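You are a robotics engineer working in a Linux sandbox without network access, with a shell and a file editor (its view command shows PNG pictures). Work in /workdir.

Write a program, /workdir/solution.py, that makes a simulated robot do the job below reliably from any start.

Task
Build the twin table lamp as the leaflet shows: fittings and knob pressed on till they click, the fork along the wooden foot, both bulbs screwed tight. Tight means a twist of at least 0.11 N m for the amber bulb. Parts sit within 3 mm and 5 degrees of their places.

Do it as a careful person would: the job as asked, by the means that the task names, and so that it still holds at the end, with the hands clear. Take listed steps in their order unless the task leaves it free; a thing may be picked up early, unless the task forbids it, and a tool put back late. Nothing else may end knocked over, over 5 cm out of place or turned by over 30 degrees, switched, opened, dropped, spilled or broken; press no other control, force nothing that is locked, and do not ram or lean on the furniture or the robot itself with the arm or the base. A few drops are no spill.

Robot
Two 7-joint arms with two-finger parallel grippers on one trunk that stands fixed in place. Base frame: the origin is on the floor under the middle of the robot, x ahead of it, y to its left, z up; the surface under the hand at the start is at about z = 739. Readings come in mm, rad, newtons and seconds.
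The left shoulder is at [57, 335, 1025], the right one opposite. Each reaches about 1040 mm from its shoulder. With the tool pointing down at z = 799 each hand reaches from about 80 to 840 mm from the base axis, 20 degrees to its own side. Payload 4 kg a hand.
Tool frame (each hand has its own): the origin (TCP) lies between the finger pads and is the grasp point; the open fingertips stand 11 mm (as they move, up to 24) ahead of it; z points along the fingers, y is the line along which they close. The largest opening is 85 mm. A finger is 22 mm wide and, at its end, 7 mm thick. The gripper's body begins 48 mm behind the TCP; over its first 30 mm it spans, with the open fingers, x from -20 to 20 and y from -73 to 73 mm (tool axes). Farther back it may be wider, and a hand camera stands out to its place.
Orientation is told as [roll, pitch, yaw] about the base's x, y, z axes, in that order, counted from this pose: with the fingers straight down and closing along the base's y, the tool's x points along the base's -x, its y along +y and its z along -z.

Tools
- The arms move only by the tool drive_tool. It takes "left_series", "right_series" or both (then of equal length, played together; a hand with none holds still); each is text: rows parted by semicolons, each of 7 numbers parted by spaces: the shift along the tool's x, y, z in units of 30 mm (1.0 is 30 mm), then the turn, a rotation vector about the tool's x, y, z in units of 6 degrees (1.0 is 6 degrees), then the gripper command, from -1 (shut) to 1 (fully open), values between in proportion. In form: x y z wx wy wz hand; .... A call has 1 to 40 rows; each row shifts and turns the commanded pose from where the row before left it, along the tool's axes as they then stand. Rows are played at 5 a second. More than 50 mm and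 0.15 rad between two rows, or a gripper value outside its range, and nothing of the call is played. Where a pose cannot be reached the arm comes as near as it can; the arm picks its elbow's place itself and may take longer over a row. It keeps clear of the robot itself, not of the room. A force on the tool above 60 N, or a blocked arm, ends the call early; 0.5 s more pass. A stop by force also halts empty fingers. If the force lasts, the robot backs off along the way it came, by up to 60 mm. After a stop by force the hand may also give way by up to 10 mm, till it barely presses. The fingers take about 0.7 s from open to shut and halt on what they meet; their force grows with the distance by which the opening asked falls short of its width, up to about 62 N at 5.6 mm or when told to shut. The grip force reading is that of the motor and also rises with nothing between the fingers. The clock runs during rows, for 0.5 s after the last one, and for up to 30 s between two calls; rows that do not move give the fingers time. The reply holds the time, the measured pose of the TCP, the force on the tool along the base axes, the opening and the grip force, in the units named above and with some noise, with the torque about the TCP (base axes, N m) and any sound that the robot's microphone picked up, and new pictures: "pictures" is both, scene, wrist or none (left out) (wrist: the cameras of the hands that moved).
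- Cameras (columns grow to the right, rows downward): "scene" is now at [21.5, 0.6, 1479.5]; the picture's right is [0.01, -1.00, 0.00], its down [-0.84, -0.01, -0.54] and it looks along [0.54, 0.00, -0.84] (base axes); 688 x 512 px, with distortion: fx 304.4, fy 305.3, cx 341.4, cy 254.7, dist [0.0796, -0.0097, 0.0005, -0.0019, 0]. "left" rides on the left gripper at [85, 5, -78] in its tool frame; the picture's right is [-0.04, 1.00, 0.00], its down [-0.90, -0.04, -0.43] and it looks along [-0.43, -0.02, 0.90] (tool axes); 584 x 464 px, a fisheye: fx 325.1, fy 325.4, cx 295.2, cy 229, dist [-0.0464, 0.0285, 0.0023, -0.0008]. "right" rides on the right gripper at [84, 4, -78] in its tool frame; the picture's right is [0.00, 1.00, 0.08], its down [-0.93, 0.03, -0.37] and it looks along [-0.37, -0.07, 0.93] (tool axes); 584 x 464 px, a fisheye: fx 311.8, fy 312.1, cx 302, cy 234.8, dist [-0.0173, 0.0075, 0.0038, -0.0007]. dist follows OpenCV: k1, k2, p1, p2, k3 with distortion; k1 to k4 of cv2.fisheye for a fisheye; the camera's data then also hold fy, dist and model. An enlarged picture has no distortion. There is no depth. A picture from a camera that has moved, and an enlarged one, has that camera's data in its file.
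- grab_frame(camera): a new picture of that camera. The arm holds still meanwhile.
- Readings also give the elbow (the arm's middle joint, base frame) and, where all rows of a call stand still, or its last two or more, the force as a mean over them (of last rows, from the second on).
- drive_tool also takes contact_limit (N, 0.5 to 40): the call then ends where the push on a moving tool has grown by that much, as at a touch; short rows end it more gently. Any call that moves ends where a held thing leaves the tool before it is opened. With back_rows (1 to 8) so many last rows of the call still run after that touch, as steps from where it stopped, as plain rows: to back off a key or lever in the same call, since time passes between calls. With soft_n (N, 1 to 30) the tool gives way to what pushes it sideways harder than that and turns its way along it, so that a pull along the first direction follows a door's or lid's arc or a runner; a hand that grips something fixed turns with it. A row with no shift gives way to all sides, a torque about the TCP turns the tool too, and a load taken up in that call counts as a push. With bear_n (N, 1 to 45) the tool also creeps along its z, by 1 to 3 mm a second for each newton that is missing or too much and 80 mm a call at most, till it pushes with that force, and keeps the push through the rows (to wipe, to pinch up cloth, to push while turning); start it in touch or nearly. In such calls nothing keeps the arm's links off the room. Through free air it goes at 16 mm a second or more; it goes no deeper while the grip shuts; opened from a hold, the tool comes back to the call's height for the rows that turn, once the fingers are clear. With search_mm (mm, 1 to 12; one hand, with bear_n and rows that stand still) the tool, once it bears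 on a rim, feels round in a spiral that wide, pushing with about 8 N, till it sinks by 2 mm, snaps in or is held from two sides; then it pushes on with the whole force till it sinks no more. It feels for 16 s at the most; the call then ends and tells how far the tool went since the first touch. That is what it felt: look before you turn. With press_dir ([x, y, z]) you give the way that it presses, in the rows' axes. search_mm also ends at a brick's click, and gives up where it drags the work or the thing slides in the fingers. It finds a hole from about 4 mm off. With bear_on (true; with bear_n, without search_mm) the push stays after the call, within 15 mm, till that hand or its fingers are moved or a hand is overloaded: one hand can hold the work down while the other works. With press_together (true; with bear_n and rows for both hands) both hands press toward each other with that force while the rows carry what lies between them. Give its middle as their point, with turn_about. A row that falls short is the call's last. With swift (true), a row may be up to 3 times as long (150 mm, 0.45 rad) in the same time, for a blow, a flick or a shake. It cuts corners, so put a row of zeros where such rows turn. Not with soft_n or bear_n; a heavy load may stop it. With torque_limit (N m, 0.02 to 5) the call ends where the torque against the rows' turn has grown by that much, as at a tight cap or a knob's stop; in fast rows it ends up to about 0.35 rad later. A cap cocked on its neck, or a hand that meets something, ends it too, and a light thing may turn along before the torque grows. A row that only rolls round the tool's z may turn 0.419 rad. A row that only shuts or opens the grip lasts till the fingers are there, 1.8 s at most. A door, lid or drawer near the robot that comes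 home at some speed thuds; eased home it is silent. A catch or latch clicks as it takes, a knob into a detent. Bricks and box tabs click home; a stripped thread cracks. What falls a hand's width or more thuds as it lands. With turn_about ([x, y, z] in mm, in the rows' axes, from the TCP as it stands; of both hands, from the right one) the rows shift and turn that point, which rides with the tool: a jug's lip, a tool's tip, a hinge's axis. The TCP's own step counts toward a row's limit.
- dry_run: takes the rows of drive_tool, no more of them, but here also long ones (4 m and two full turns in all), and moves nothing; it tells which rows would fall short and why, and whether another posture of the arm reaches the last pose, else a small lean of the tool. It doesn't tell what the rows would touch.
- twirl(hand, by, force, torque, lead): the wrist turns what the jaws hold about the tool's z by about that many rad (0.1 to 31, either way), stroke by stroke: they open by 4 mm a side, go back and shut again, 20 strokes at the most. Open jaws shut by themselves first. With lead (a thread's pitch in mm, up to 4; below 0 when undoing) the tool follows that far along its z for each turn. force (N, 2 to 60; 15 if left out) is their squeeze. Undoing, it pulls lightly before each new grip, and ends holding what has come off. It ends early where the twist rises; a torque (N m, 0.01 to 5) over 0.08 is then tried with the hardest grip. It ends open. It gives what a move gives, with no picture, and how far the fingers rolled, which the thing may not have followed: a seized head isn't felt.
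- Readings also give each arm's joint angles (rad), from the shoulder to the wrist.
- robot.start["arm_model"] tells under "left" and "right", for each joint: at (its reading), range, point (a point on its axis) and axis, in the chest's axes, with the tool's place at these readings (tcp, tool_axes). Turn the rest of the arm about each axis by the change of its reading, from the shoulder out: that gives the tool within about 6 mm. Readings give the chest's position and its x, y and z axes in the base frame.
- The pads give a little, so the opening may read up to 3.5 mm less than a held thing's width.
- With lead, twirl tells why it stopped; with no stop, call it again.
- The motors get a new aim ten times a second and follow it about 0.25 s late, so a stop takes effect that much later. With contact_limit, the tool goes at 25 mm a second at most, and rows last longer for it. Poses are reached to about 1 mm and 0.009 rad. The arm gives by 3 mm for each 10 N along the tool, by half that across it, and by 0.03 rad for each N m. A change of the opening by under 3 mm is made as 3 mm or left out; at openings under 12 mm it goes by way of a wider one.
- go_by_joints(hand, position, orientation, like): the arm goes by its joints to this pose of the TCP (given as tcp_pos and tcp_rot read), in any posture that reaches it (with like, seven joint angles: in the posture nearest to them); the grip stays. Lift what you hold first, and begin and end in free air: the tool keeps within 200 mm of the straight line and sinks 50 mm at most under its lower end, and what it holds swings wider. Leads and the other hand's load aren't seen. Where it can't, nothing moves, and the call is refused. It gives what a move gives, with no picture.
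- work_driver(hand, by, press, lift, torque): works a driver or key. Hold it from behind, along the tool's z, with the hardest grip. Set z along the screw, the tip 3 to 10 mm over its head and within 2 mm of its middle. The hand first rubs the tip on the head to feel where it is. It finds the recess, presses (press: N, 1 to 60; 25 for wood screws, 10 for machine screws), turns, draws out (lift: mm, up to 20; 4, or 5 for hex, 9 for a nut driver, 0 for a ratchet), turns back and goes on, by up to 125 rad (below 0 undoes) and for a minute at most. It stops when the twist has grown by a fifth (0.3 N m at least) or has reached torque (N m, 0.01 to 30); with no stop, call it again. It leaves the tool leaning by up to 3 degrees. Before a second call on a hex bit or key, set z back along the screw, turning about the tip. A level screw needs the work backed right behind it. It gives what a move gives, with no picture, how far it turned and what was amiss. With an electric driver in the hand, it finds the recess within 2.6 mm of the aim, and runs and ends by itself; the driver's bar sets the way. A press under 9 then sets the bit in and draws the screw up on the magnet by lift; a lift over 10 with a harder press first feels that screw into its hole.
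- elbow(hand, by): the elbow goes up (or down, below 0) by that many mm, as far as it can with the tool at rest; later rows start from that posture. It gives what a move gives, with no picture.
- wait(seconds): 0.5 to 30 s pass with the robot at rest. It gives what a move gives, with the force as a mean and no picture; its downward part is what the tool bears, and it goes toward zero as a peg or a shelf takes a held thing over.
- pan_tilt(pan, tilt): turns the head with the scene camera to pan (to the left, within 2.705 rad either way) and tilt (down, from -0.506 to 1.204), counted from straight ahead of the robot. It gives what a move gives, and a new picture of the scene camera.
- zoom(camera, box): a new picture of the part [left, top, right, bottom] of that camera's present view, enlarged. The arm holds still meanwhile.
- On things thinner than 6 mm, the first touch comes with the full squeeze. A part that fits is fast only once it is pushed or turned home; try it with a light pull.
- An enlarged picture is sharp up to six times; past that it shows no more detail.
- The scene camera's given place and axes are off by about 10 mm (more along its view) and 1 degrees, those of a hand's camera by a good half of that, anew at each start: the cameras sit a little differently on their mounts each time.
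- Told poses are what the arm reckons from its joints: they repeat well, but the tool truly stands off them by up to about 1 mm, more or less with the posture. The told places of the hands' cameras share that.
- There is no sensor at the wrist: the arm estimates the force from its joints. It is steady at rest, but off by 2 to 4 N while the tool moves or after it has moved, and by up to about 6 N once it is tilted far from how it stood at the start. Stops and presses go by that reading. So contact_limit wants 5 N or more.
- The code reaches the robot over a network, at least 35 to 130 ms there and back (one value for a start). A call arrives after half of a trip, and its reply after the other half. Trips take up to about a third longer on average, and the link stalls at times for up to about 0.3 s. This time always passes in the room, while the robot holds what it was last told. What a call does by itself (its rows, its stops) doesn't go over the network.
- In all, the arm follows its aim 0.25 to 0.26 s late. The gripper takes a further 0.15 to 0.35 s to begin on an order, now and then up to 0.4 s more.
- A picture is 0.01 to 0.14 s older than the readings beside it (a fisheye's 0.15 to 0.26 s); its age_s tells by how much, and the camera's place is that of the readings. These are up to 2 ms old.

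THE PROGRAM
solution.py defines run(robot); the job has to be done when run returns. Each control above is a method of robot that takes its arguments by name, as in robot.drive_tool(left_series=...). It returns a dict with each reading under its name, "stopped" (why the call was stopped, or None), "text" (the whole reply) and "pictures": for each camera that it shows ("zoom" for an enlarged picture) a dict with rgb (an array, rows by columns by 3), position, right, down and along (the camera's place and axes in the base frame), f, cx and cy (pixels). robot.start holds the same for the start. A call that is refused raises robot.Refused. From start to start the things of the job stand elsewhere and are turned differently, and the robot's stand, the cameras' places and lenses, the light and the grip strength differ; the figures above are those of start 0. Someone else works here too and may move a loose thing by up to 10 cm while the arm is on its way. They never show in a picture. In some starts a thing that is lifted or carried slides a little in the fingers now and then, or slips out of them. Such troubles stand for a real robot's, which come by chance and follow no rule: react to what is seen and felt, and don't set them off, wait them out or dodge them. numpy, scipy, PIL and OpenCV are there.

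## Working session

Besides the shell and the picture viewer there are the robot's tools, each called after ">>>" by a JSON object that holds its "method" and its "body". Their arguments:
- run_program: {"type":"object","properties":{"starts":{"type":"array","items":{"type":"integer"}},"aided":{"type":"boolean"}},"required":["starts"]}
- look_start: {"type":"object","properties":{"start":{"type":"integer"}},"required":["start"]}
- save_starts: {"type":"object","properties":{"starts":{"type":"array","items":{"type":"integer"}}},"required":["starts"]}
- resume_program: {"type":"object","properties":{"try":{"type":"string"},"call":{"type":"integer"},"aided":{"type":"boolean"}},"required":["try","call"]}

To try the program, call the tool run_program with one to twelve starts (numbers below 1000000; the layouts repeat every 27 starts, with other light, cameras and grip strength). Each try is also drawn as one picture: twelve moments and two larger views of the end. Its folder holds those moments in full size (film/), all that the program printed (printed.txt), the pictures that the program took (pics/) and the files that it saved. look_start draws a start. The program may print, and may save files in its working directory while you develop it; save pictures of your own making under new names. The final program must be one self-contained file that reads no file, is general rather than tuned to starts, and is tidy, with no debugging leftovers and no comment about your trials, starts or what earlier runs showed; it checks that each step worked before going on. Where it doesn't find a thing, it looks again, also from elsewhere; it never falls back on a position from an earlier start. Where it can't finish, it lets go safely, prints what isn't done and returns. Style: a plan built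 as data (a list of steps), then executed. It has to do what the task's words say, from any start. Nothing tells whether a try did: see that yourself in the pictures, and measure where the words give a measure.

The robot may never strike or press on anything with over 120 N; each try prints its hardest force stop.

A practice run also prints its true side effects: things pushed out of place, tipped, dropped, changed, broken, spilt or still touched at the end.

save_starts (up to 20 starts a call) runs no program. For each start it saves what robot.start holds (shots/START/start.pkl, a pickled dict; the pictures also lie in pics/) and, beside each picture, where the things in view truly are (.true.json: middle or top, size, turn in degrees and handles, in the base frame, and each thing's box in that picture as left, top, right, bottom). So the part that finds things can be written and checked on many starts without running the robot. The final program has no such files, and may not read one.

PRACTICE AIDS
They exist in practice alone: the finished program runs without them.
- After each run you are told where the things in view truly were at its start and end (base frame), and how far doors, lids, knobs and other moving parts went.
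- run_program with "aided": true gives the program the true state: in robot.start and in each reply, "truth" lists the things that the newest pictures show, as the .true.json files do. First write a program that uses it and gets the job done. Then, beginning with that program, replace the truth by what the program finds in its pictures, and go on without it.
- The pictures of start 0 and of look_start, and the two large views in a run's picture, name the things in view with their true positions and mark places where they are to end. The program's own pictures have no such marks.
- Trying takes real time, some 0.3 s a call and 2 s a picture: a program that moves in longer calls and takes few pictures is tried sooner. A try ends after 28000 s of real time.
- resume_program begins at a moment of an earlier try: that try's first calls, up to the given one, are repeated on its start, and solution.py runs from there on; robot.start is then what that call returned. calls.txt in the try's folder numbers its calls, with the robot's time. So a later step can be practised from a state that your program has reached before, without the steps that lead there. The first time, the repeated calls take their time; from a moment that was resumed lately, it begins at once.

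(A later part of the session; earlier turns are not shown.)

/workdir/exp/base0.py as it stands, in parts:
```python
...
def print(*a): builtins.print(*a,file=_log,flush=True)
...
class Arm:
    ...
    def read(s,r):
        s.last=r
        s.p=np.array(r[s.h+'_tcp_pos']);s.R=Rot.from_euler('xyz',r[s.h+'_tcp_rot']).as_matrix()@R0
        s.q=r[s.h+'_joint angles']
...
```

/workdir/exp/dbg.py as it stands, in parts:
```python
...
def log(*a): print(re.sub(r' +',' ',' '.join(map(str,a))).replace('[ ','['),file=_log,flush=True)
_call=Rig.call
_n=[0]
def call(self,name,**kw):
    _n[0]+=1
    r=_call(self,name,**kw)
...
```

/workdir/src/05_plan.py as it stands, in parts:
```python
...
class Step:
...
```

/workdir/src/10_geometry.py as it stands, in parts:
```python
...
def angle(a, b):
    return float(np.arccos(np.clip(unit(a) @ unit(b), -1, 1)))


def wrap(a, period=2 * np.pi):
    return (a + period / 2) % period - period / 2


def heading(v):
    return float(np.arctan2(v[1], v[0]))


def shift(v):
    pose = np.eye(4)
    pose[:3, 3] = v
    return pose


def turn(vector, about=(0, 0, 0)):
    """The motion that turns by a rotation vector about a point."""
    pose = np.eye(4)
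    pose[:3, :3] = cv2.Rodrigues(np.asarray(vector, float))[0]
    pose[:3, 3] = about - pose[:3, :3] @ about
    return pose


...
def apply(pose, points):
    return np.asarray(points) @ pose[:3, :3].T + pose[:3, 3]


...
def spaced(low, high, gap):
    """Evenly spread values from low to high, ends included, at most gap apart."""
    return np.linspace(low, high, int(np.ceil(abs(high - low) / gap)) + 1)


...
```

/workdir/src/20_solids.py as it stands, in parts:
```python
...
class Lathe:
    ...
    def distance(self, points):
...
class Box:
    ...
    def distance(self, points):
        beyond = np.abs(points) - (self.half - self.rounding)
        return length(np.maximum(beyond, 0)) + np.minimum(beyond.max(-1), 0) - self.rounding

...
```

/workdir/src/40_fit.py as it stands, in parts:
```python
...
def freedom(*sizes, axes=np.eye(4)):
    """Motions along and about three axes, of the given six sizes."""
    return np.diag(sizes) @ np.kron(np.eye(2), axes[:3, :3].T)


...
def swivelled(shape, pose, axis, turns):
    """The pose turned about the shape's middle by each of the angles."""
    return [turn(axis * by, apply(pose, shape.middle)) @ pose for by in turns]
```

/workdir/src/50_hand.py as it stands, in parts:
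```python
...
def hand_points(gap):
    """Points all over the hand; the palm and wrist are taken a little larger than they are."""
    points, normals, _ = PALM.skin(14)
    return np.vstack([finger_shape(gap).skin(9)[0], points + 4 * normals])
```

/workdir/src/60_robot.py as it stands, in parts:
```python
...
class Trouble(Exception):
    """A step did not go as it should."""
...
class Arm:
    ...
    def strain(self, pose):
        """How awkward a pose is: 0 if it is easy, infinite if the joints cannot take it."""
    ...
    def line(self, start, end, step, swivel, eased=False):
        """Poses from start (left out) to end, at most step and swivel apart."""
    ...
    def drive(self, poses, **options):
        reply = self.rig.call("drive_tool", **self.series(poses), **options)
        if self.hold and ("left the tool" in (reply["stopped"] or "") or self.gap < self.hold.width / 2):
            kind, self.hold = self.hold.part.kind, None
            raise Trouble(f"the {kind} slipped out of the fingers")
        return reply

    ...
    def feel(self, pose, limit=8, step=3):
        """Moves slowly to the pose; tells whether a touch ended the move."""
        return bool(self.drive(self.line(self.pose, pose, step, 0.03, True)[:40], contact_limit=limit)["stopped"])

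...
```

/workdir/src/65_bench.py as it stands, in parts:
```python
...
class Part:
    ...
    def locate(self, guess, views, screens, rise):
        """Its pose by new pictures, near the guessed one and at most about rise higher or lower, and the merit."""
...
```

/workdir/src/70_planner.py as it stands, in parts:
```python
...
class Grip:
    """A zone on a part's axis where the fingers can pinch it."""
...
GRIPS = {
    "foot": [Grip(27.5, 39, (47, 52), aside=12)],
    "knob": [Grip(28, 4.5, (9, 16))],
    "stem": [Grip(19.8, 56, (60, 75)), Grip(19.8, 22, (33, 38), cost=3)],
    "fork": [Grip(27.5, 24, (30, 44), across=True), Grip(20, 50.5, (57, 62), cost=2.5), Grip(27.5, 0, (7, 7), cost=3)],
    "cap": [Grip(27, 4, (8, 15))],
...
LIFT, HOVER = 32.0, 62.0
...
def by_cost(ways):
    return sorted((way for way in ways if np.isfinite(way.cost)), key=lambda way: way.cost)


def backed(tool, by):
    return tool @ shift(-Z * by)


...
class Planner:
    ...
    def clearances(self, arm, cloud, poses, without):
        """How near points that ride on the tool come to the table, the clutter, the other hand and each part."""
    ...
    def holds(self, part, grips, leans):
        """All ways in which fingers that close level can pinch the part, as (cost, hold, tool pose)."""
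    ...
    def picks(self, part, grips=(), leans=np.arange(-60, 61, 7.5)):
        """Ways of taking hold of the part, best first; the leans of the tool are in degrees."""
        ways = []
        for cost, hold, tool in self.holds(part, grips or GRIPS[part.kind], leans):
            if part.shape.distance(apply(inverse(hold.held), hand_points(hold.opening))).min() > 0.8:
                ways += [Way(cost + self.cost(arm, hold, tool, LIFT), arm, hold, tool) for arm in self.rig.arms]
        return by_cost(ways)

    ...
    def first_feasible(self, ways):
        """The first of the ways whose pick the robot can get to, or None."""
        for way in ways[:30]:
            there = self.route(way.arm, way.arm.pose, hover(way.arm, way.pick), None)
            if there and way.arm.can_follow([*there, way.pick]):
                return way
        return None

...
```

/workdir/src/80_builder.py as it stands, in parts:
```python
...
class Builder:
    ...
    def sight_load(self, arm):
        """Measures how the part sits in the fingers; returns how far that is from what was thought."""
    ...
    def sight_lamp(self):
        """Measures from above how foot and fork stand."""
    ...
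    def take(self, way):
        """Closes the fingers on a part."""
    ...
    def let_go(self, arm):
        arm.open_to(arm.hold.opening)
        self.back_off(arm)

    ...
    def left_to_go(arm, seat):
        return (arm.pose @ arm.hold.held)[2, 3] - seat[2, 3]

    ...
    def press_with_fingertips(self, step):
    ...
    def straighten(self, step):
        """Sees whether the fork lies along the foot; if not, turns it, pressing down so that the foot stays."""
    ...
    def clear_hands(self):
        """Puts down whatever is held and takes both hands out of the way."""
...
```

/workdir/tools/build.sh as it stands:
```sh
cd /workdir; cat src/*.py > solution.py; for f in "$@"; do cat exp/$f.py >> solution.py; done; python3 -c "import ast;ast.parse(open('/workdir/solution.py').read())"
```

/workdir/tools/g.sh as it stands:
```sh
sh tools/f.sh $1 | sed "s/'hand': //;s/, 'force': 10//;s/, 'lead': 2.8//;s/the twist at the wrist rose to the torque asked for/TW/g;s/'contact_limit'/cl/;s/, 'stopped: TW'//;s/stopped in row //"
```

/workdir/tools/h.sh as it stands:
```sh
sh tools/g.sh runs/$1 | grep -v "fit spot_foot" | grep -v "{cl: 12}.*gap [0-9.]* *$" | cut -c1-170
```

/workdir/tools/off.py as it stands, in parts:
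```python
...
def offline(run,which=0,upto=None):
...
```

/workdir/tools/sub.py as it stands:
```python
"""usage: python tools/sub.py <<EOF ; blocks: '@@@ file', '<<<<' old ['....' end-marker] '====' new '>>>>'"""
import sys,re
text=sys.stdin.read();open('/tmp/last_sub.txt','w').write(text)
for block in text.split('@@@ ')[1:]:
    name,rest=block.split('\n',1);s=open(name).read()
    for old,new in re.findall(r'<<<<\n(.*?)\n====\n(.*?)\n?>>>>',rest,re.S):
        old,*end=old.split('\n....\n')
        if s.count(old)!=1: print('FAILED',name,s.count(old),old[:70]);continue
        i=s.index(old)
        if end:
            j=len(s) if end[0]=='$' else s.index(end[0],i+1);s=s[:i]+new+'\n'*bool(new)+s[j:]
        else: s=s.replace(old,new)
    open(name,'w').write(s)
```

View /tmp/m.png

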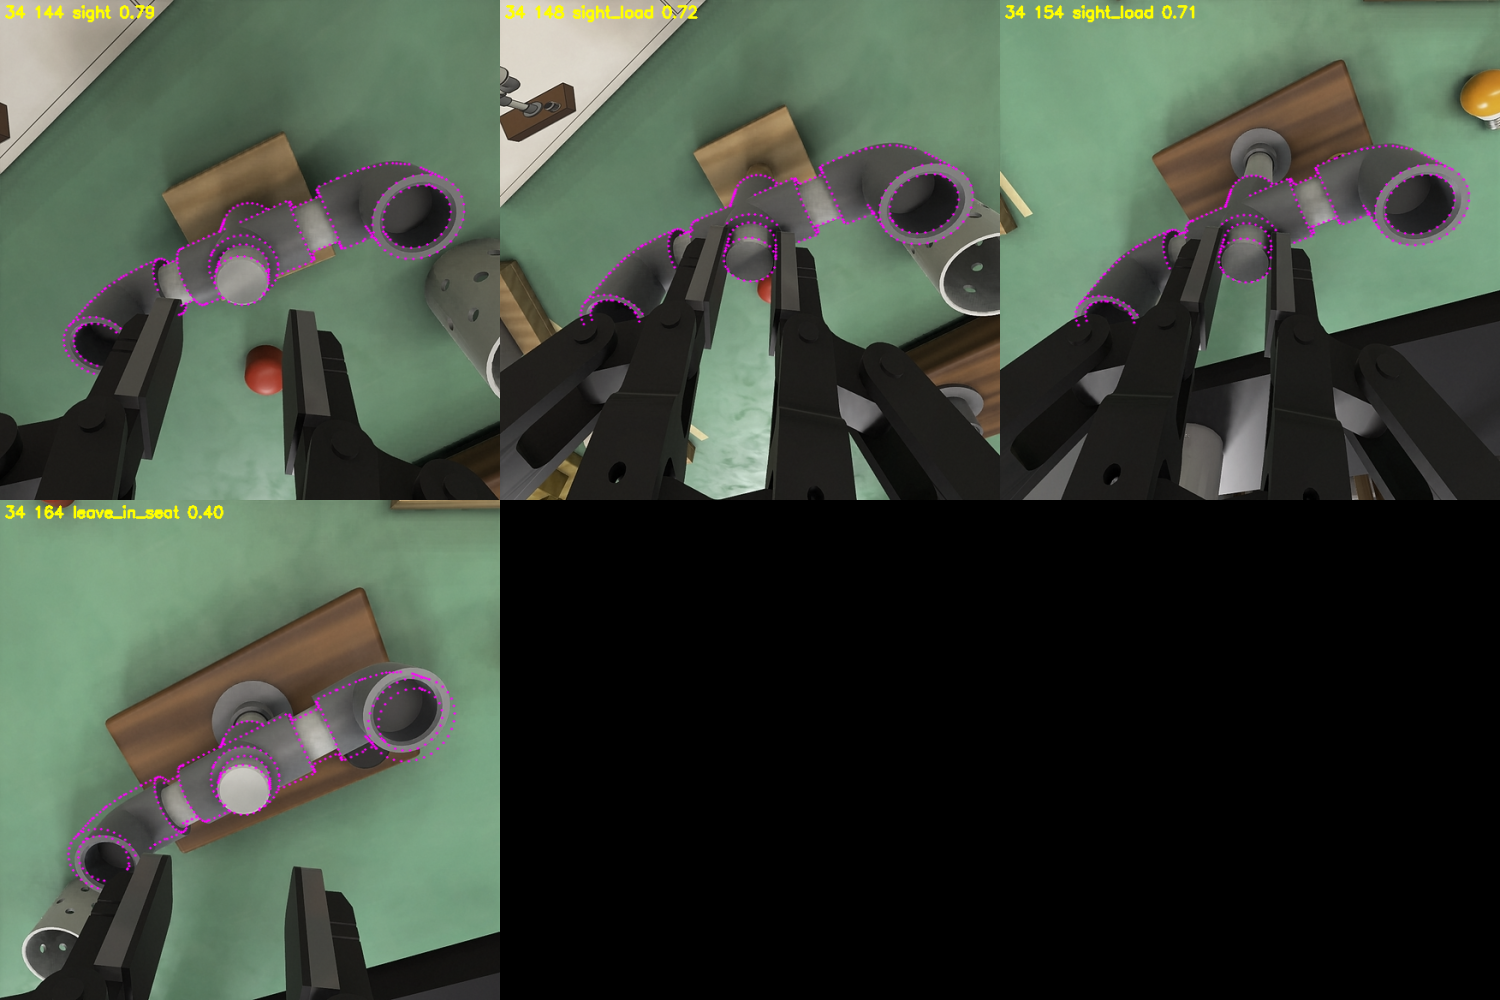

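```bash
cd /workdir && python - <<'EOF'
import re,glob,numpy as np
n=0
for f in sorted(glob.glob('runs/0[12][0-9]_*/log.txt')):
    if f<'runs/019': continue
    L=open(f).read().split('\n');prev=None
    for i,l in enumerate(L):
        m=re.match(r'fit sight_load (\w+) \[(\d+)\] d \[(.*?)\] rot \[(.*?)\] m ([\d.]+)',l)
        if m:
            n+=1;d=np.array(m[3].split(),float);r=np.array(m[4].split(),float)
            if np.linalg.norm(d)>2.2 or np.linalg.norm(r)>2.5 or float(m[5])<.5: print(f[5:16],l[15:])
print(n)
EOF
```

```text
019_start27 bulb [225] d [0.5 0.3 0. ] rot [0.1 3.7 0. ] m 0.57
019_start28 bulb [497] d [1.5 -0.8 -3.6] rot [-0. 4.6 -0. ] m 0.61
019_start28 bulb [570] d [1.9 -0.1 -2.5] rot [0. 4.7 0. ] m 0.65
019_start29 fork [261] d [-0.1 0.6 0.3] rot [0.1 -0.4 1.4] m 0.46
019_start29 fork [261] d [-1.9 -0.2 -0.5] rot [0.4 -1.9 2. ] m 0.49
020_start30 bulb [248] d [-0.1 0. 0.2] rot [-0. 0.4 -0. ] m 0.48
020_start30 bulb [248] d [-0.3 0. 0.3] rot [-0. 0.4 -0. ] m 0.48
020_start32 bulb [285] d [0.8 0.4 -0.1] rot [-0. 4.5 -0. ] m 0.69
020_start33 stem [106] d [-0.4 0.9 -0.3] rot [-0. 0.1 0. ] m 0.49
020_start33 bulb [271] d [-0.8 0.1 3. ] rot [0. 2.2 -0. ] m 0.69
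020_start33 bulb [307] d [-0.5 0.2 2.7] rot [0. 1.5 0. ] m 0.60
020_start35 bulb [267] d [1.4 -0.1 -0.3] rot [-0.2 4.2 -0. ] m 0.65
020_start35 bulb [299] d [0. 0.4 -1. ] rot [-0. 4.1 -0. ] m 0.62
020_start35 bulb [302] d [-0. -0.4 -0. ] rot [0. 0.1 -0. ] m 0.49
020_start35 bulb [302] d [0. -0.4 -0.1] rot [0. 0.2 -0. ] m 0.48
020_start35 bulb [305] d [0.4 0.2 0.3] rot [-0. 0.1 -0. ] m 0.45
020_start35 bulb [305] d [0.3 0.2 0.3] rot [-0. 0.1 -0. ] m 0.44
020_start36 bulb [249] d [-0.1 0.4 1.4] rot [-0. 2.8 -0. ] m 0.63
020_start36 bulb [393] d [1.3 0.9 1.9] rot [-0. 0.3 -0. ] m 0.58
020_start36 bulb [399] d [0.5 0.2 0.3] rot [0.1 2.7 -0. ] m 0.63
023_start34 cap [238] d [1.7 0.2 2.4] rot [-0. 0.1 -0. ] m 0.55
023_start34 bulb [334] d [-0.5 -0.4 2.5] rot [-0. 1.5 0. ] m 0.68
023_start38 stem [105] d [-2.5 0.8 2.6] rot [0.7 0.3 -0. ] m 0.55
023_start38 bulb [244] d [-1.4 0.9 1.7] rot [-0. 2.4 -0. ] m 0.73
023_start38 bulb [250] d [0.4 0.4 0. ] rot [0. -0.3 0. ] m 0.42
023_start38 bulb [250] d [0.6 0.3 -0.2] rot [0. -0.3 0. ] m 0.43
023_start38 bulb [300] d [-0.9 0.4 -0.9] rot [-0. 0.5 0. ] m 0.49
023_start38 bulb [300] d [-0.5 0.4 -0.6] rot [0. 4.8 0. ] m 0.69
023_start38 bulb [303] d [-2.6 -0.1 1.7] rot [0. -4.3 -0. ] m 0.60
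023_start38 bulb [306] d [0.1 -0.2 -0.1] rot [0. -0.2 0. ] m 0.45
023_start38 bulb [306] d [0.3 -0.3 -0.3] rot [0. -0.3 0. ] m 0.45
023_start54 bulb [230] d [1.5 0. -2.9] rot [-0.1 4. -0. ] m 0.61
023_start54 bulb [280] d [2.4 -0.5 -2. ] rot [0. 4.6 0. ] m 0.59
023_start54 bulb [284] d [0.1 0.1 0.2] rot [0. -0.1 -0. ] m 0.45
023_start54 bulb [284] d [0.1 0.1 0.2] rot [0. -0.2 0. ] m 0.45
023_start54 bulb [287] d [0.2 -0.5 0.1] rot [0. -0.1 0. ] m 0.45
023_start54 bulb [287] d [0.3 -0.5 -0.1] rot [0. -0.1 0. ] m 0.45
023_start58 bulb [263] d [-1. 0.8 2.8] rot [0.2 3.1 0. ] m 0.67
023_start58 bulb [314] d [0.2 0.4 0.3] rot [-0. 0.6 -0. ] m 0.46
023_start58 bulb [314] d [0.6 0.5 -0.2] rot [0. 4.1 0. ] m 0.63
023_start60 stem [104] d [0.7 -0. 0.1] rot [-0.2 0.3 0. ] m 0.45
023_start60 stem [104] d [-1.7 0.4 2.7] rot [-0.1 0.5 0. ] m 0.49
023_start60 stem [107] d [-0.4 -0. -0.3] rot [-0.1 -0.3 0. ] m 0.49
023_start60 stem [110] d [5.9 -0.1 0.2] rot [-0.4 5.3 -0. ] m 0.59
023_start60 stem [112] d [-5.6 -0.2 -0. ] rot [-0.1 -5.2 0. ] m 0.58
023_start60 bulb [431] d [1.5 0.2 -0.2] rot [0.2 4.4 0. ] m 0.60
023_start60 shade [481] d [-0.1 0.3 -0. ] rot [-0. -0. 0.] m 0.48
023_start60 shade [481] d [-0.1 0.3 -0. ] rot [-0. -0. 0.] m 0.48
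024_start55 bulb [330] d [1.4 -0.2 -2.4] rot [0. 4.4 0. ] m 0.58
024_start55 bulb [337] d [0.2 0.4 0. ] rot [-0. -0.3 -0. ] m 0.49
024_start55 bulb [337] d [0.3 0.4 -0.1] rot [-0. -0.3 -0. ] m 0.49
024_start56 stem [97] d [-0.4 0.7 -0.3] rot [0.1 0.1 -0. ] m 0.43
024_start56 holder [219] d [-1. 0.8 2.6] rot [0.1 -1. 0. ] m 0.63
024_start56 holder [261] d [0.8 1.2 -1.7] rot [0.1 0.3 -0. ] m 0.79
024_start56 bulb [382] d [2. 1. 1.7] rot [0. 0. -0.] m 0.37
024_start56 bulb [382] d [-0.8 1.6 4.9] rot [0.1 3.2 0. ] m 0.73
024_start56 bulb [451] d [-0.4 1.1 0. ] rot [0. 4. -0.] m 0.55
024_start56 bulb [488] d [1.5 0.3 -1.1] rot [-0.2 2.9 -0. ] m 0.54
024_start56 shade [545] d [0.8 1.5 -1.7] rot [-0. 0.2 0. ] m 0.78
024_start60 stem [109] d [-1.2 0.1 2.9] rot [-0.1 0.5 0. ] m 0.55
024_start60 shade [487] d [0.2 -0.5 -0.5] rot [-0.1 -0.3 -0. ] m 0.43
024_start60 shade [487] d [0.2 -0.5 -0.6] rot [-0.1 -0.3 -0. ] m 0.43
024_start63 bulb [300] d [0.3 0.3 -0.2] rot [-0. 0.2 0. ] m 0.49
024_start63 bulb [300] d [1.9 0.3 -2.8] rot [-0. 3.9 -0. ] m 0.57
716
```

```bash
cd /workdir && cat src/40_fit.py src/10_geometry.py
```

```text
# ---------------------------------------------------------------- fitting shapes to pictures

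CREDIBLE = 0.38  # the merit from which a fit is believed


def in_sight(points, view, screens):
    """Which of the points lie in the picture with none of the (shape, pose) screens before them."""
    seen = view.shows(points)
    near_robot = sample(view.clear, view.project(points)) < 1
    for things, doubtful in ((screens, True), (view.screens, near_robot)):
        for shape, pose in things:
            back, asked = inverse(pose), seen & doubtful
            if asked.any():
                seen[asked] = ~shape.hides(apply(back, points[asked]), apply(back, view.eye))
    return seen


def seen_outline(shape, pose, view, screens=()):
    """The visible outline: points, tangents, and directions across the line of sight."""
    points, tangents = shape.outline(apply(inverse(pose), view.eye), 1.5 if shape.radius < 30 else 2.5)
    points, tangents = apply(pose, points), tangents @ pose[:3, :3].T
    across = np.cross(tangents, unit(points - view.eye))
    seen = in_sight(points, view, [(shape, pose), *screens]) & (length(across) > 0.25)
    return points[seen], tangents[seen], unit(across[seen])


def best_shift(shape, pose, views, shifts, slack, screens=()):
    """The pose, among the shifted ones, whose outline lies best on edges, and its score."""
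    total, count = np.zeros(len(shifts)), 20
    for view in views:
        points, tangents, _ = seen_outline(shape, pose, view, screens)
        if len(points):
            a, b = unit(view.project(points + 0.1 * tangents) - view.project(points)).T
            blur = min(max(1.0, round(2 * slack / view.grain(points.mean(0))) / 2), 20)
            for some in np.array_split(np.arange(len(points)), len(points) // 100 + 1):
                edges = sample(view.spread_edges(blur), view.project(points[some] + shifts[:, None]))
                total += np.minimum(edges[..., 0] * (b * b - a * a)[some] - edges[..., 1] * (2 * a * b)[some], 1).sum(1)
            count += len(points)
    best = int(np.argmax(total))
    return shift(shifts[best]) @ pose, total[best] / count


def match_edges(shape, pose, view, reach, screens=()):
    """For each outline point: the direction across it, how far that way an edge lies, and its weight."""
    points, tangents, across = seen_outline(shape, pose, view, screens)
    if not len(points):
        return points, across, np.zeros(0), np.zeros(0)
    grain = view.grain(points.mean(0))
    reach = max(reach, 1.5 * grain)
    steps = np.arange(-int(2 * reach / grain) - 2, int(2 * reach / grain) + 3) * grain / 2
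    lines = points[:, None] + across[:, None] * steps[:, None]
    sideways = np.cross(unit(points - view.eye), across)[:, None] * grain
    tone = np.mean([sample(view.tone, view.project(lines + k * sideways)) for k in (-2, 0, 2)], 0)
    slope = length(tone[:, 2:] - tone[:, :-2])
    before, here, after = slope[:, :-2], slope[:, 1:-1], slope[:, 2:]
    weight = edge_weight(here) * (here >= before) * (here > after)
    pick = np.arange(len(points)), np.argmax(weight * here ** 0.3 * np.exp(-(steps[2:-2] / reach) ** 2), 1)
    bend = np.maximum(2 * here - before - after, 1e-6)[pick]
    offset = steps[2:-2][pick[1]] + np.clip((after - before)[pick] / (2 * bend), -1, 1) * grain / 2
    return points, across, offset, weight[pick]


def refine(shape, pose, views, freedom, screens=(), reaches=(2.0, 1.2, 0.8, 0.5)):
    """Fits the pose to edges; returns it with the share of the outline that edges bear out.

    Each row of freedom is a motion (shift, rotation vector) of the size by which the pose may be off.
    """
    moved, support = np.zeros(len(freedom)), 0.0
    for reach in reaches:
        points, across, offset, weight = map(np.concatenate, zip(*(
            match_edges(shape, pose, view, reach, screens) for view in views)))
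        if len(points) < 12:
            return pose, 0.0
        middle = apply(pose, shape.middle)
        slopes = np.hstack([across, np.cross(points - middle, across)]) @ freedom.T
        step = np.zeros(len(freedom))
        for tolerance in reach * np.array([1, 0.6, 0.4, 0.3]):
            trust = weight / (1 + ((offset - slopes @ step) / tolerance) ** 2) ** 2
            step = np.linalg.solve((slopes.T * trust) @ slopes + np.eye(len(step)), (slopes.T * trust) @ offset - moved)
        moved += step
        motion = step @ freedom
        pose = shift(motion[:3]) @ turn(motion[3:], middle) @ pose
        support = float(np.mean(weight * (np.abs(offset - slopes @ step) < max(reach, 0.5))))
    return pose, support


def freedom(*sizes, axes=np.eye(4)):
    """Motions along and about three axes, of the given six sizes."""
    return np.diag(sizes) @ np.kron(np.eye(2), axes[:3, :3].T)


def colour_match(shape, pose, views, screens=()):
    """The share of the shape's visible surface that has its colour in the pictures."""
    points, normals, colours = shape.skin(4 if shape.radius < 50 else 7)
    points, normals = apply(pose, points), normals @ pose[:3, :3].T
    matches = [np.zeros(1)]
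    for view in views:
        seen = (normals * unit(view.eye - points)).sum(1) > 0.3
        seen[seen] = in_sight(points[seen], view, [(shape, pose), *screens])
        matches += [sample(view.likeness(colour), view.project(points[seen & (colours == colour)]))
                    for colour in set(colours[seen])]
    return float(np.concatenate(matches).mean())


def locate(shape, guesses, views, moves, screens=(), span=6.0, plane=(X, Y)):
    """Searches a plane round the guessed poses and fits the best; returns the pose and its merit, from 0 to 1."""
    if not views:
        return guesses[0], 0.0
    step = max(span / 8, 0.7)
    shifts = grid(*[spaced(-span, span, step)] * 2) @ np.array(plane)
    pose, _ = best_of(best_shift(shape, guess, views, shifts, 0.7 * step, screens) for guess in guesses)
    finest = np.clip(1.5 * max(view.grain(apply(pose, shape.middle)) for view in views), 0.5, 1.2)
    pose, support = refine(shape, pose, views, moves, screens, np.geomspace(max(1.5 * step, 1.5), finest, 4))
    return pose, support * np.sqrt(colour_match(shape, pose, views, screens))


def best_of(fits):
    return max(fits, key=lambda fit: fit[1])


def swivelled(shape, pose, axis, turns):
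    """The pose turned about the shape's middle by each of the angles."""
    return [turn(axis * by, apply(pose, shape.middle)) @ pose for by in turns]


# ---------------------------------------------------------------- geometry

X, Y, Z = np.eye(3)
ROUND = np.radians(np.arange(0, 360, 15))


def length(v):
    return np.sqrt(np.einsum("...i,...i", v, v))


def unit(v):
    return v / np.maximum(length(v), 1e-9)[..., None]


def angle(a, b):
    return float(np.arccos(np.clip(unit(a) @ unit(b), -1, 1)))


def wrap(a, period=2 * np.pi):
    return (a + period / 2) % period - period / 2


def heading(v):
    return float(np.arctan2(v[1], v[0]))


def shift(v):
    pose = np.eye(4)
    pose[:3, 3] = v
    return pose


def turn(vector, about=(0, 0, 0)):
    """The motion that turns by a rotation vector about a point."""
    pose = np.eye(4)
    pose[:3, :3] = cv2.Rodrigues(np.asarray(vector, float))[0]
    pose[:3, 3] = about - pose[:3, :3] @ about
    return pose


def swing(a, b):
    """The rotation vector of the shortest turn that takes direction a to direction b."""
    axis = np.cross(a, b)
    if length(axis) < 1e-9:
        axis = np.cross(a, X if abs(a[0]) < 0.9 else Y)
    return unit(axis) * angle(a, b)


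def rotation_vector(pose):
    return Rotation.from_matrix(pose[:3, :3]).as_rotvec()


def frame(x, y, z, origin):
    pose = np.eye(4)
    pose[:3] = np.column_stack([x, y, z, origin])
    return pose


def apply(pose, points):
    return np.asarray(points) @ pose[:3, :3].T + pose[:3, 3]


def grid(*axes):
    return np.stack(np.meshgrid(*axes, indexing="ij"), -1).reshape(-1, len(axes))


def spaced(low, high, gap):
    """Evenly spread values from low to high, ends included, at most gap apart."""
    return np.linspace(low, high, int(np.ceil(abs(high - low) / gap)) + 1)


def between(span, gap):
    """Fractions that mark the middles of the pieces of a span, each at most gap long."""
    count = max(1, int(np.ceil(span / gap)))
    return (np.arange(count) + 0.5) / count


def ring(turns):
    return np.stack([np.cos(turns), np.sin(turns), np.zeros_like(turns)], -1)
```

```bash
cd /workdir && for d in runs/01[5-9]* runs/02[0-4]*; do [ -f $d/log.txt ] && echo $d $(grep -c "STEP straighten" $d/log.txt) $(grep "^fit follow" $d/log.txt | sed 's/.*rot \[[^ ]* [^ ]* //;s/\] m / /' | awk '{printf "%s(%s) ",$1,$2}' | cut -c1-150); done 2>/dev/null
```

```text
runs/015_start27 0 0.2(0.65)
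runs/015_start28 1 -0.1(0.68) -0.1(0.76)
runs/015_start29 0 0.1(0.67)
runs/015_start30 0
runs/015_start32 0
runs/015_start33 0 0.5(0.71)
runs/015_start34 0
runs/015_start35 0
runs/015_start36 0
runs/015_start37 0
runs/015_start38 0
runs/015_start58 0
runs/019_start27 1 0.3(0.77) 0.5(0.79) -0.1(0.79) -0.(0.79) 0.1(0.81) 0.(0.79) 3.2(0.60) 1.2(0.78) 0.(0.63) -0.1(0.78) -0.6(0.68) 0.(0.77)
runs/019_start28 1 -0.2(0.72) 0.(0.60) 0.4(0.58) 0.(0.75) -0.3(0.54) 0.4(0.59) 0.3(0.76) -0.2(0.51) -0.5(0.72)
runs/019_start29 0 0.1(0.74) 0.1(0.61) -1.9(0.75) 0.2(0.71) 0.(0.69)
runs/019_start30 0 0.1(0.86) -0.1(0.78) 0.2(0.83) -0.(0.86) 0.(0.84)
runs/019_start33 0
runs/019_start36 0 -0.1(0.78) 0.1(0.77) -0.3(0.81) 0.3(0.78) 0.(0.79)
runs/020_start29 1 -0.(0.75) 0.2(0.79) 0.(0.73) 0.1(0.80) 0.3(0.72) 0.3(0.80) -0.1(0.77) 0.(0.79)
runs/020_start30 1 0.1(0.80) 0.2(0.78) 0.(0.80) -0.(0.80) -0.(0.82) -0.1(0.76) 0.3(0.77) 0.(0.82) 0.3(0.77) -0.1(0.80) 0.(0.78) -0.3(0.76) 0.1(0.78)
runs/020_start32 1 0.1(0.75) 0.1(0.80) -0.(0.75) 0.(0.82) -0.1(0.75) -0.2(0.78) -0.(0.76) 0.(0.80) -0.6(0.69) -0.1(0.80)
runs/020_start33 0 -6.8(0.64) -3.7(0.73) -0.3(0.64) -3.8(0.75) -1.1(0.70) 0.(0.68) -0.(0.65) 0.3(0.72) -0.1(0.68) 0.(0.66)
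runs/020_start35 1 -0.2(0.71) 0.3(0.79) 0.(0.78) 0.(0.80) -0.3(0.76) -0.(0.79)
runs/020_start36 1 0.2(0.71) 0.3(0.78) 0.(0.68) 0.(0.79) 0.1(0.71) -0.(0.69) 0.(0.78) 0.1(0.60) -0.(0.81) -0.4(0.72) -0.3(0.79) -0.1(0.69) -0.(0.72) -0.(0.80) 0.4(0.66)
runs/023_start34 1 0.(0.79) 0.5(0.69) 0.5(0.80) 0.1(0.71) 0.1(0.80) 0.3(0.82) 0.2(0.72) 0.1(0.82)
runs/023_start37 1 -0.(0.79) -0.(0.75) -0.1(0.79) -0.2(0.76) 0.2(0.71) -0.1(0.77)
runs/023_start38 1 -0.4(0.67) -0.1(0.79) -0.2(0.73) -0.3(0.80) -0.(0.72) 0.(0.79)
runs/023_start54 1 0.(0.78) 0.4(0.79) 0.2(0.82) -0.1(0.78) -0.1(0.74) 0.1(0.79)
runs/023_start58 1 -0.4(0.78) 0.(0.79) -0.2(0.80) -0.3(0.78) 0.1(0.79) 0.(0.80)
runs/023_start60 1 0.1(0.76) 0.1(0.63) 0.8(0.70) 0.4(0.70) -0.3(0.70) -0.4(0.71) 0.(0.67) -0.1(0.70)
runs/024_start34 1 3.7(0.79) 0.2(0.70) 0.7(0.80) -0.1(0.77) 0.(0.80) -0.3(0.72) 0.(0.78) -0.1(0.72) -0.(0.78) -0.2(0.72) -0.2(0.78) -0.3(0.75) -0.3(0.79) 0.6(0.63) -0.2(
runs/024_start55 1 0.2(0.58) -0.1(0.77) -0.2(0.62) -0.1(0.79) -0.3(0.57) 0.1(0.79)
runs/024_start56 1 0.4(0.63) 0.5(0.65) 0.2(0.80) -0.3(0.73) -0.3(0.81) 0.5(0.68) -0.1(0.81)
runs/024_start60 1 0.1(0.74) 0.5(0.67) 0.5(0.71) 0.1(0.69) 0.1(0.73) -0.1(0.70) 0.(0.75)
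runs/024_start63 1 0.3(0.80) -0.(0.79) -0.1(0.72) -0.1(0.81) -0.1(0.79) -0.3(0.73) 0.(0.78)
```

```bash
cd /workdir && python tools/sub.py <<'EOF'
@@@ src/05_plan.py
<<<<
    Step("straighten", "fork"),
    Step("press_on", "cap"
====
    Step("press_on", "cap"
>>>>
@@@ src/60_robot.py
<<<<
    def bear(self, force, motion=None, **options):
....
        if force > 45 and not
====
    def bear(self, force, **options):
        """Pushes straight down; past 45 N the arm's springiness adds the rest."""
        self.drive([self.pose] * 6, bear_n=min(force, 45), press_dir=(-self.pose[2, :3]).tolist(), **options)
>>>>
@@@ src/65_bench.py
<<<<
    @property
    def lamp_points(self):
====
    def twist(self, pose):
        """By how much a fork in this pose is turned out of the foot's line."""
        return wrap(heading(pose[:3, 0]) - heading(self.lamp["foot"].pose[:3, 0]), np.pi)

    @property
    def lamp_points(self):
>>>>
@@@ src/80_builder.py
<<<<
        moves = freedom(1.5, 1, 1.5, 0.01, 0.04, 0.03 * (hold.part.kind == "fork"), axes=tool)
....
        if merit < 0.55:
====
        swivel = 0.2 * (hold.part.kind == "fork")
        moves = freedom(1.5, 1, 1.5, 0.01, 0.04, swivel / 6, axes=tool)
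        guesses = swivelled(shape, thought, thought[:3, 2], spaced(-swivel, swivel, 0.05))
        pose, merit = locate(shape, guesses, [view], moves, span=4, plane=plane)
>>>>
<<<<
    def enter(self, arm, step, within):
====
    def lower(self, arm, seat):
        """Lowers the held part and tells whether it touched; a fork is kept along the foot, since its click may lock it."""
        is_fork = arm.hold.part.kind == "fork"
        for height in (7, -8) if is_fork else (-8,):
            touched = arm.feel(shift(Z * (height - self.left_to_go(arm, seat))) @ arm.pose, limit=6)
            if is_fork and not self.rig.clicked:
                self.sight_load(arm)
                self.turn_along_foot(arm, arm.pose @ arm.hold.held)
            if touched:
                return True
        return False

    def turn_along_foot(self, arm, pose):
        """Turns the hand about the axis of a fork in this pose, till that lies along the foot."""
        twist = self.bench.twist(pose)
        if abs(twist) > np.radians(1):
            arm.feel(turn(-Z * twist, pose[:3, 3]) @ arm.pose, limit=25)

    def enter(self, arm, step, within):
>>>>
<<<<
                touched = arm.feel(shift(-Z * (self.left_to_go(arm, seat) + 8)) @ arm.pose, limit=6)
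                if not self.rig.clicked:
====
                touched = self.lower(arm, seat)
                if not self.rig.clicked:
>>>>
<<<<
        if not self.rig.clicked:
            self.press_with_fingertips(step)
====
        if not self.rig.clicked and step.kind == "fork":
            self.straighten(step)
        if not self.rig.clicked:
            self.press_with_fingertips(step)
>>>>
<<<<
        """Sees whether the fork lies along the foot; if not, turns it, pressing down so that the foot stays."""
....
        raise Trouble("the fork does not lie along the foot")
====
        """Sees whether the fork lies along the foot, and turns it if not: by a shade, once these are on."""
        fork = self.bench.lamp[step.name]
        shades = [part for part in self.bench.crown if part.kind == "shade"]
        for allowed in np.radians([3, 3.5, 4.5] if shades else [1.5, 2, 2.5, 3]):
            self.sight_lamp()
            if abs(self.bench.twist(fork.pose)) < allowed:
                return
            self.clear_hands()
            way = self.planner.first_feasible(by_cost(sum(map(self.planner.picks, shades or [fork]), [])))
            if way:
                self.take(way)
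                self.turn_along_foot(way.arm, fork.pose)
                self.let_go(way.arm)
>>>>
@@@ src/70_planner.py
<<<<
Grip(20, 50.5, (57, 62), cost=2.5), Grip(27.5, 0, (7, 7), cost=3)],
====
Grip(20, 50.5, (57, 62), cost=5), Grip(27.5, 0, (7, 7), cost=5)],
>>>>
EOF
sed -n '/def bear/,/def settle/p' src/60_robot.py; sed -n '/def sight_load/,/def sight_seat/p' src/80_builder.py
cat exp/sim.py
```

```text
    def bear(self, force, **options):
        """Pushes straight down; past 45 N the arm's springiness adds the rest."""
        self.drive([self.pose] * 6, bear_n=min(force, 45), press_dir=(-self.pose[2, :3]).tolist(), **options)
        if force > 45 and not self.rig.clicked:
            self.drive([shift(-Z * depth) @ self.pose for depth in spaced(0, 0.35 * (force - 45), 0.7)])

    def settle(self, pose):
    def sight_load(self, arm):
        """Measures how the part sits in the fingers; returns how far that is from what was thought."""
        hold, tool = arm.hold, arm.pose
        shape, thought = hold.part.shape, tool @ hold.held
        view = arm.look(apply(thought, shape.middle), shape.radius + 10)
        plane = [unit(np.cross(apply(thought, shape.middle) - view.eye, tool[:3, 1])), 0.2 * tool[:3, 1]]
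        swivel = 0.2 * (hold.part.kind == "fork")
        moves = freedom(1.5, 1, 1.5, 0.01, 0.04, swivel / 6, axes=tool)
        guesses = swivelled(shape, thought, thought[:3, 2], spaced(-swivel, swivel, 0.05))
        pose, merit = locate(shape, guesses, [view], moves, span=4, plane=plane)
        if merit < 0.55:
            pinch = apply(tool, Z * (fingertip(hold.width) - PAD_DEPTH))
            guesses = [shift(-Z * sunk) @ turn(tool[:3, 1] * by, pinch) @ thought
                       for sunk in (0, 4, 8) for by in spaced(-0.4, 0.4, 0.08)]
            pose, merit = best_of([(pose, merit), locate(shape, guesses, [view], 2 * moves, span=8, plane=plane)])
        if merit < CREDIBLE:
            raise Trouble(f"the {hold.part.kind} does not show in the fingers as it should")
        hold.held = inverse(tool) @ pose
        return length(pose[:3, 3] - thought[:3, 3])

    def sight_seat(self, arm, step, views):
# offline planning simulator: perfect execution and sight
exec(open('/workdir/tools/dev.py').read());exec(open('/workdir/tools/off.py').read())
def drive(s,poses,**o):
    setpose(s,poses[-1])
    if o.get('bear_n',0)>30: s.rig.clicked=True
    s.rig.readings[s.hand+'_finger_gap']=s.asked_gap or getattr(s,'w',0)
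    return {'stopped':'touch' if o.get('contact_limit')==6 or o.get('contact_limit')==8 and s.asked_gap==0 and not s.hold else None}
Arm.drive=drive;Arm.untwist=Arm.unwind=lambda s:None
Arm.twirl=lambda s,by,f,t:(13.3*(t<.1),True)
Builder.sight=lambda s,a,p,g:g;Builder.sight_load=lambda s,a:0;Builder.sight_seat=lambda s,a,st,v:s.bench.seat(st);Bench.in_seat=lambda s,st,seat,v:(seat,1)
Arm.look=Builder.watch_lamp=lambda *a:None;Bench.follow_lamp=lambda *a:True
OUT=[];_take=Builder.take
def take(s,way):
    way.arm.w=way.hold.width;f=sys._getframe(1).f_code.co_name
    OUT.append({'shift_lamp':'SHIFT'+way.hold.part.kind,'take_up':'','screw_in':'st'}.get(f,f)+f'{way.cost:.0f}');_take(s,way)
Builder.take=take
def perturb(B,rng):
    for p in [B.lamp['foot']]+B.loose:
        for _ in range(20):
            q=shift(rng.uniform(0,50 if p.kind=='foot' else 100)*ring(np.array(rng.uniform(0,7))))@turn(Z*rng.uniform(0,7),p.middle)@p.pose
            pts=apply(q,p.shape.skin(5)[0])
            if p.kind!='fork' and B.room(pts,p).min()>12 and pts[:,0].mean()<815 and pts[:,0].min()>270: p.pose=q;break
for arg in sys.argv[1:]:
    k,seed=map(int,arg.split(':'));t0=time.time()
    rig,B,P=offline(f'runs/013_start{k}');b=Builder.__new__(Builder);b.rig,b.bench,b.planner=rig,B,P;OUT.clear()
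    if seed: perturb(B,np.random.default_rng(seed*100+k))
    f=B.lamp['foot'];OUT.append(str([*f.middle[:2].round().astype(int).tolist(),round(np.degrees(heading(f.pose[:3,0])))]))
    for st in PLAN:
        rig.clicked=False;b.tight=False;OUT.append('|'+st.kind[:2])
        try: getattr(b,st.action)(st)
        except Trouble as t: OUT.append(f'TROUBLE {t} '+str([p.middle.round()[:2] for p in B.loose if p.kind==st.kind]));break
    print(arg,*OUT,f'{time.time()-t0:.0f}s',flush=True)
```

```bash
cd /workdir && cat > /tmp/a.py <<'EOF'
exec(open('/workdir/tools/dev.py').read());exec(open('/workdir/tools/off.py').read())
rig,B,P=offline('runs/024_start34',1)
print(B.lamp.keys(),B.scale)
foot=B.lamp['foot']
import collections
R=collections.defaultdict(list)
for cost,hold,tool in P.holds(foot,GRIPS['foot'],np.arange(-70,71,10)):
    lean=round(np.degrees(angle(tool[:3,2],-Z))*np.sign(tool[2,0]+1e-9))
    own=foot.shape.distance(apply(inverse(hold.held),hand_points(hold.opening))).min()
    arm=rig.arms[0]
    c=[P.clearances(arm,hand_points(hold.opening),[p],foot).min() for p in (tool,backed(tool,LIFT),shift(Z*LIFT)@tool)]
    R[lean].append((own,*c,min(a.strain(tool) for a in rig.arms)))
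for k,v in sorted(R.items()):
    v=np.array(v);print(k,v[np.argmax(v[:,:3].min(1))].round(1),v.max(0).round(1))
for part in B.lamp.values():
    W=P.picks(part,leans=np.arange(-70,71,10));print(part.kind,len(W),[round(w.cost) for w in W[:3]])
EOF
sh tools/build.sh; OMP_NUM_THREADS=1 python /tmp/a.py; sh tools/h.sh 024_start56 | grep -n "TROUBLE\|STEP\|way" | head -60
```

```text
dict_keys(['foot', 'knob', 'stem', 'fork', 'cap', 'first holder', 'second holder', 'first bulb', 'second bulb', 'first shade', 'second shade']) 0.9603701265783054
-70 [  1.5 -18.1  -7.2   5.9   inf] [  1.5 -18.1  -7.2   6.    inf]
-60 [ 1.2  5.7 15.6  5.7  inf] [ 1.2  5.7 15.7  5.8  inf]
-50 [ 1.2  9.3 13.2  0.2  0.4] [ 1.2  9.4 13.2  1.2  inf]
-40 [ 1.6  2.6 11.1 -4.2  0. ] [ 1.6  2.7 11.1 -3.4  4.1]
-30 [ 2.5 -2.4 -0.8 -5.9  0.2] [ 2.5 -2.4  5.3 -5.8  1.3]
-20 [ 2.9 -7.5 -4.6 -6.7  0.5] [ 2.9 -7.5 -4.6 -5.5  0.8]
-10 [  3.   -8.4  -6.5 -11.3   0. ] [ 3.  -7.8 -4.  -6.6  0.6]
0 [ 3.  -9.6 -7.4 -7.4  0.1] [ 3.  -6.9 -6.9 -6.9  0.7]
10 [ 3.  -7.8 -8.6 -9.6  0.1] [ 3.  -7.8 -5.6 -6.6  0.8]
20 [ 2.9 -7.5 -4.6 -6.7  0.1] [ 2.9 -7.5 -4.6 -6.1  0.9]
30 [ 2.5 -6.4  4.2 -6.5  0.9] [ 2.5 -6.1  5.3 -5.8  1.1]
40 [ 1.6  0.4 10.  -5.   1. ] [ 1.6  0.4 11.1 -3.4  3.3]
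50 [ 1.2  9.4 12.3  1.2  inf] [ 1.2  9.4 13.2  1.2  inf]
60 [ 1.2  4.5 13.9  5.8  inf] [ 1.2  9.4 15.7  5.8  inf]
70 [ 1.5  4.8 15.5  1.8  0.7] [ 1.5  9.4 17.7  6.   inf]
foot 0 []
knob 13 [3, 3, 6]
stem 0 []
fork 17 [12, 12, 12]
cap 21 [1, 1, 2]
holder 0 []
holder 0 []
bulb 0 []
bulb 0 []
shade 340 [0, 0, 0]
shade 320 [0, 0, 0]
2:STEP press_on knob call 3 cpu 0
6:way 266 right cost 0.9 width 26 lean 0 0 [520.5 -298.4 761.6] [574.7 -49.3 795. ]
22:STEP press_on stem call 87 cpu 51
23:way 904 left cost 0.3 width 19 lean 0 0 [480.9 115.6 810.8] [609.6 7.5 845.8]
51:STEP press_on fork call 128 cpu 58
52:way 118 left cost 5.1 width 19 lean 23 23 [771.1 60.9 826.1] [603.9 3.3 898.5]
74:STEP press_on cap call 165 cpu 62
75:way 52 left cost 1.1 width 26 lean -8 -8 [628.2 210.5 762.5] [609.1 9. 901.6]
96:STEP press_on first holder call 205 cpu 66
97:way 785 right cost 0.3 width 26 lean 0 0 [528.1 -165.6 783.9] [611.6 -51.5 927.1]
119:STEP press_on second holder call 247 cpu 77
120:way 409 left cost 0.2 width 26 lean 0 0 [471.7 -26.5 783.9] [605.6 65.7 927.1]
145:STEP screw_in first bulb call 292 cpu 83
146:way 3 None
147:way 3 None
152:TROUBLE the right arm stopped short: out of reach
153:TROUBLE the lamp has been moved
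157:way 295 right cost 4.0 width 34 lean 30 -41 [681.7 48. 763.3] [582.4 -43.4 956. ]
181:STEP screw_in second bulb call 430 cpu 121
182:way 85 None
183:way 85 right cost 2.0 width 34 lean -15 -15 [785.1 -240.4 764.8] [404.7 -123.1 764.8]
190:way 395 left cost 4.2 width 34 lean 38 -33 [385.7 -16.1 762.3] [576.1 59.8 957.2]
215:STEP set_on first shade call 531 cpu 135
216:way 336 left cost 1.5 width 53 lean 8 8 [564.4 219.8 800.7] [586.2 -49.2 959.9]
229:STEP set_on second shade call 558 cpu 143
230:way 51 left cost 1.7 width 53 lean -15 -15 [752.8 241. 801.6] [581.8 68.9 960.8]
243:STEP straighten fork call 586 cpu 146
```

```bash
cd /workdir && python tools/sub.py <<'EOF'
@@@ src/70_planner.py
<<<<
    def picks(self, part, grips=(), leans=np.arange(-60, 61, 7.5)):
====
    def picks(self, part, grips=(), leans=np.arange(-60, 61, 7.5), lift=LIFT):
>>>>
<<<<
self.cost(arm, hold, tool, LIFT), arm, hold, tool) for arm in self.rig.arms]
====
self.cost(arm, hold, tool, lift), arm, hold, tool) for arm in self.rig.arms]
>>>>
@@@ src/80_builder.py
<<<<
leans=np.arange(-70, 71, 10))]
====
leans=np.arange(-70, 71, 10), lift=0)]
>>>>
EOF
sh tools/build.sh; for k in 2:0 5:1; do OMP_NUM_THREADS=1 python exp/sim.py $k & done; wait; sh tools/build.sh dbg; sed -n '/STEP screw_in first bulb/,/TROUBLE the lamp has/p' runs/024_start56/log.txt | cut -c1-220
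```

```text
5:1 [507, 42, 167] |kn 1 |st 0 |fo 7 |ca 2 |ho 0 |ho 2 |bu 4 turn_bulb7 |bu 7 turn_bulb4 |sh 0 |sh 1 |fo 36s
2:0 [598, 6, -87] |kn 1 |st 0 |fo 8 |ca 1 |ho 0 |ho 0 |bu 20 5 turn_bulb7 |bu 2 4 turn_bulb5 |sh 2 |sh 2 |fo 50s
STEP screw_in first bulb call 292 cpu 83
 #293 l t 533.9 [470.3 560.3 1018.8] F [-0.5 -1.4 -0.5] gap 0.0 J [-0.2 0.4 0.4 1.4 -0.2 1.3 0.7] 
 #294 dry_run l every row is in reach
 #295 dry_run r every row is in reach
 #296 dry_run r every row is in reach
way 3 None
way 3 None
 #297 dry_run r every row is in reach
 #298 r t 547.9 [608.3 -2.8 963.4] F [-2.1 -0.9 0.1] gap 38.0 J [0.4 0.8 -0.2 0.9 0.1 1.3 0.8] 
fit sight cap [299] d [0.5 -0.1 -0. ] rot [0. 0. 0.] m 0.56
 #300 r t 549.4 [608.1 1.2 934.1] F [0.2 -0.3 -0.8] gap 38.0 J [0.4 0.8 -0.2 1. 0.1 1.2 0.8] 
fit sight cap [301] d [0. -0.1 0. ] rot [0. 0. 0.] m 0.53
 #302 r {'contact_limit': 8} t 552.8 [608.7 5.8 900.5] F [0.3 0.3 1.1] gap 38.0 J [0.4 0.9 -0.2 1. 0.1 1.2 0.8] 
 #303 r t 553.7 [610.1 5.9 901.8] F [-0.7 -0.3 0. ] gap 38.0 J [0.4 0.9 -0.2 1. 0.1 1.2 0.8] 
 #304 r t 555.5 [609.6 6.2 902.3] F [-2.2 -0.2 0.5] gap 25.2 J [0.4 0.9 -0.2 1. 0.1 1.2 0.8] 
 #305 r {'contact_limit': 25} t 559.4 [571.4 5.2 905.9] F [8.8 0.9 3.5] gap 25.2 J [0.4 0.8 -0.2 1.2 0.1 1.1 0.7] 
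 #306 r t 561.9 [572.8 5.3 904.6] F [3.1 -1.4 -0.7] gap 38.0 J [0.4 0.8 -0.2 1.2 0.1 1. 0.7] 
 #307 r t 564.4 [563.9 -2.2 963.8] F [0.1 -0.5 -1.1] gap 37.6 J [0.4 0.7 -0.2 1.1 0.1 1.2 0.8] 
TROUBLE the right arm stopped short: out of reach
fit spot_foot foot [308] d [4.7 1. 0. ] rot [0. 0. 0.2] m 0.45
fit spot_foot foot [308] d [-0.1 1.3 0. ] rot [0. 0. 0.2] m 0.75
TROUBLE the lamp has been moved
```

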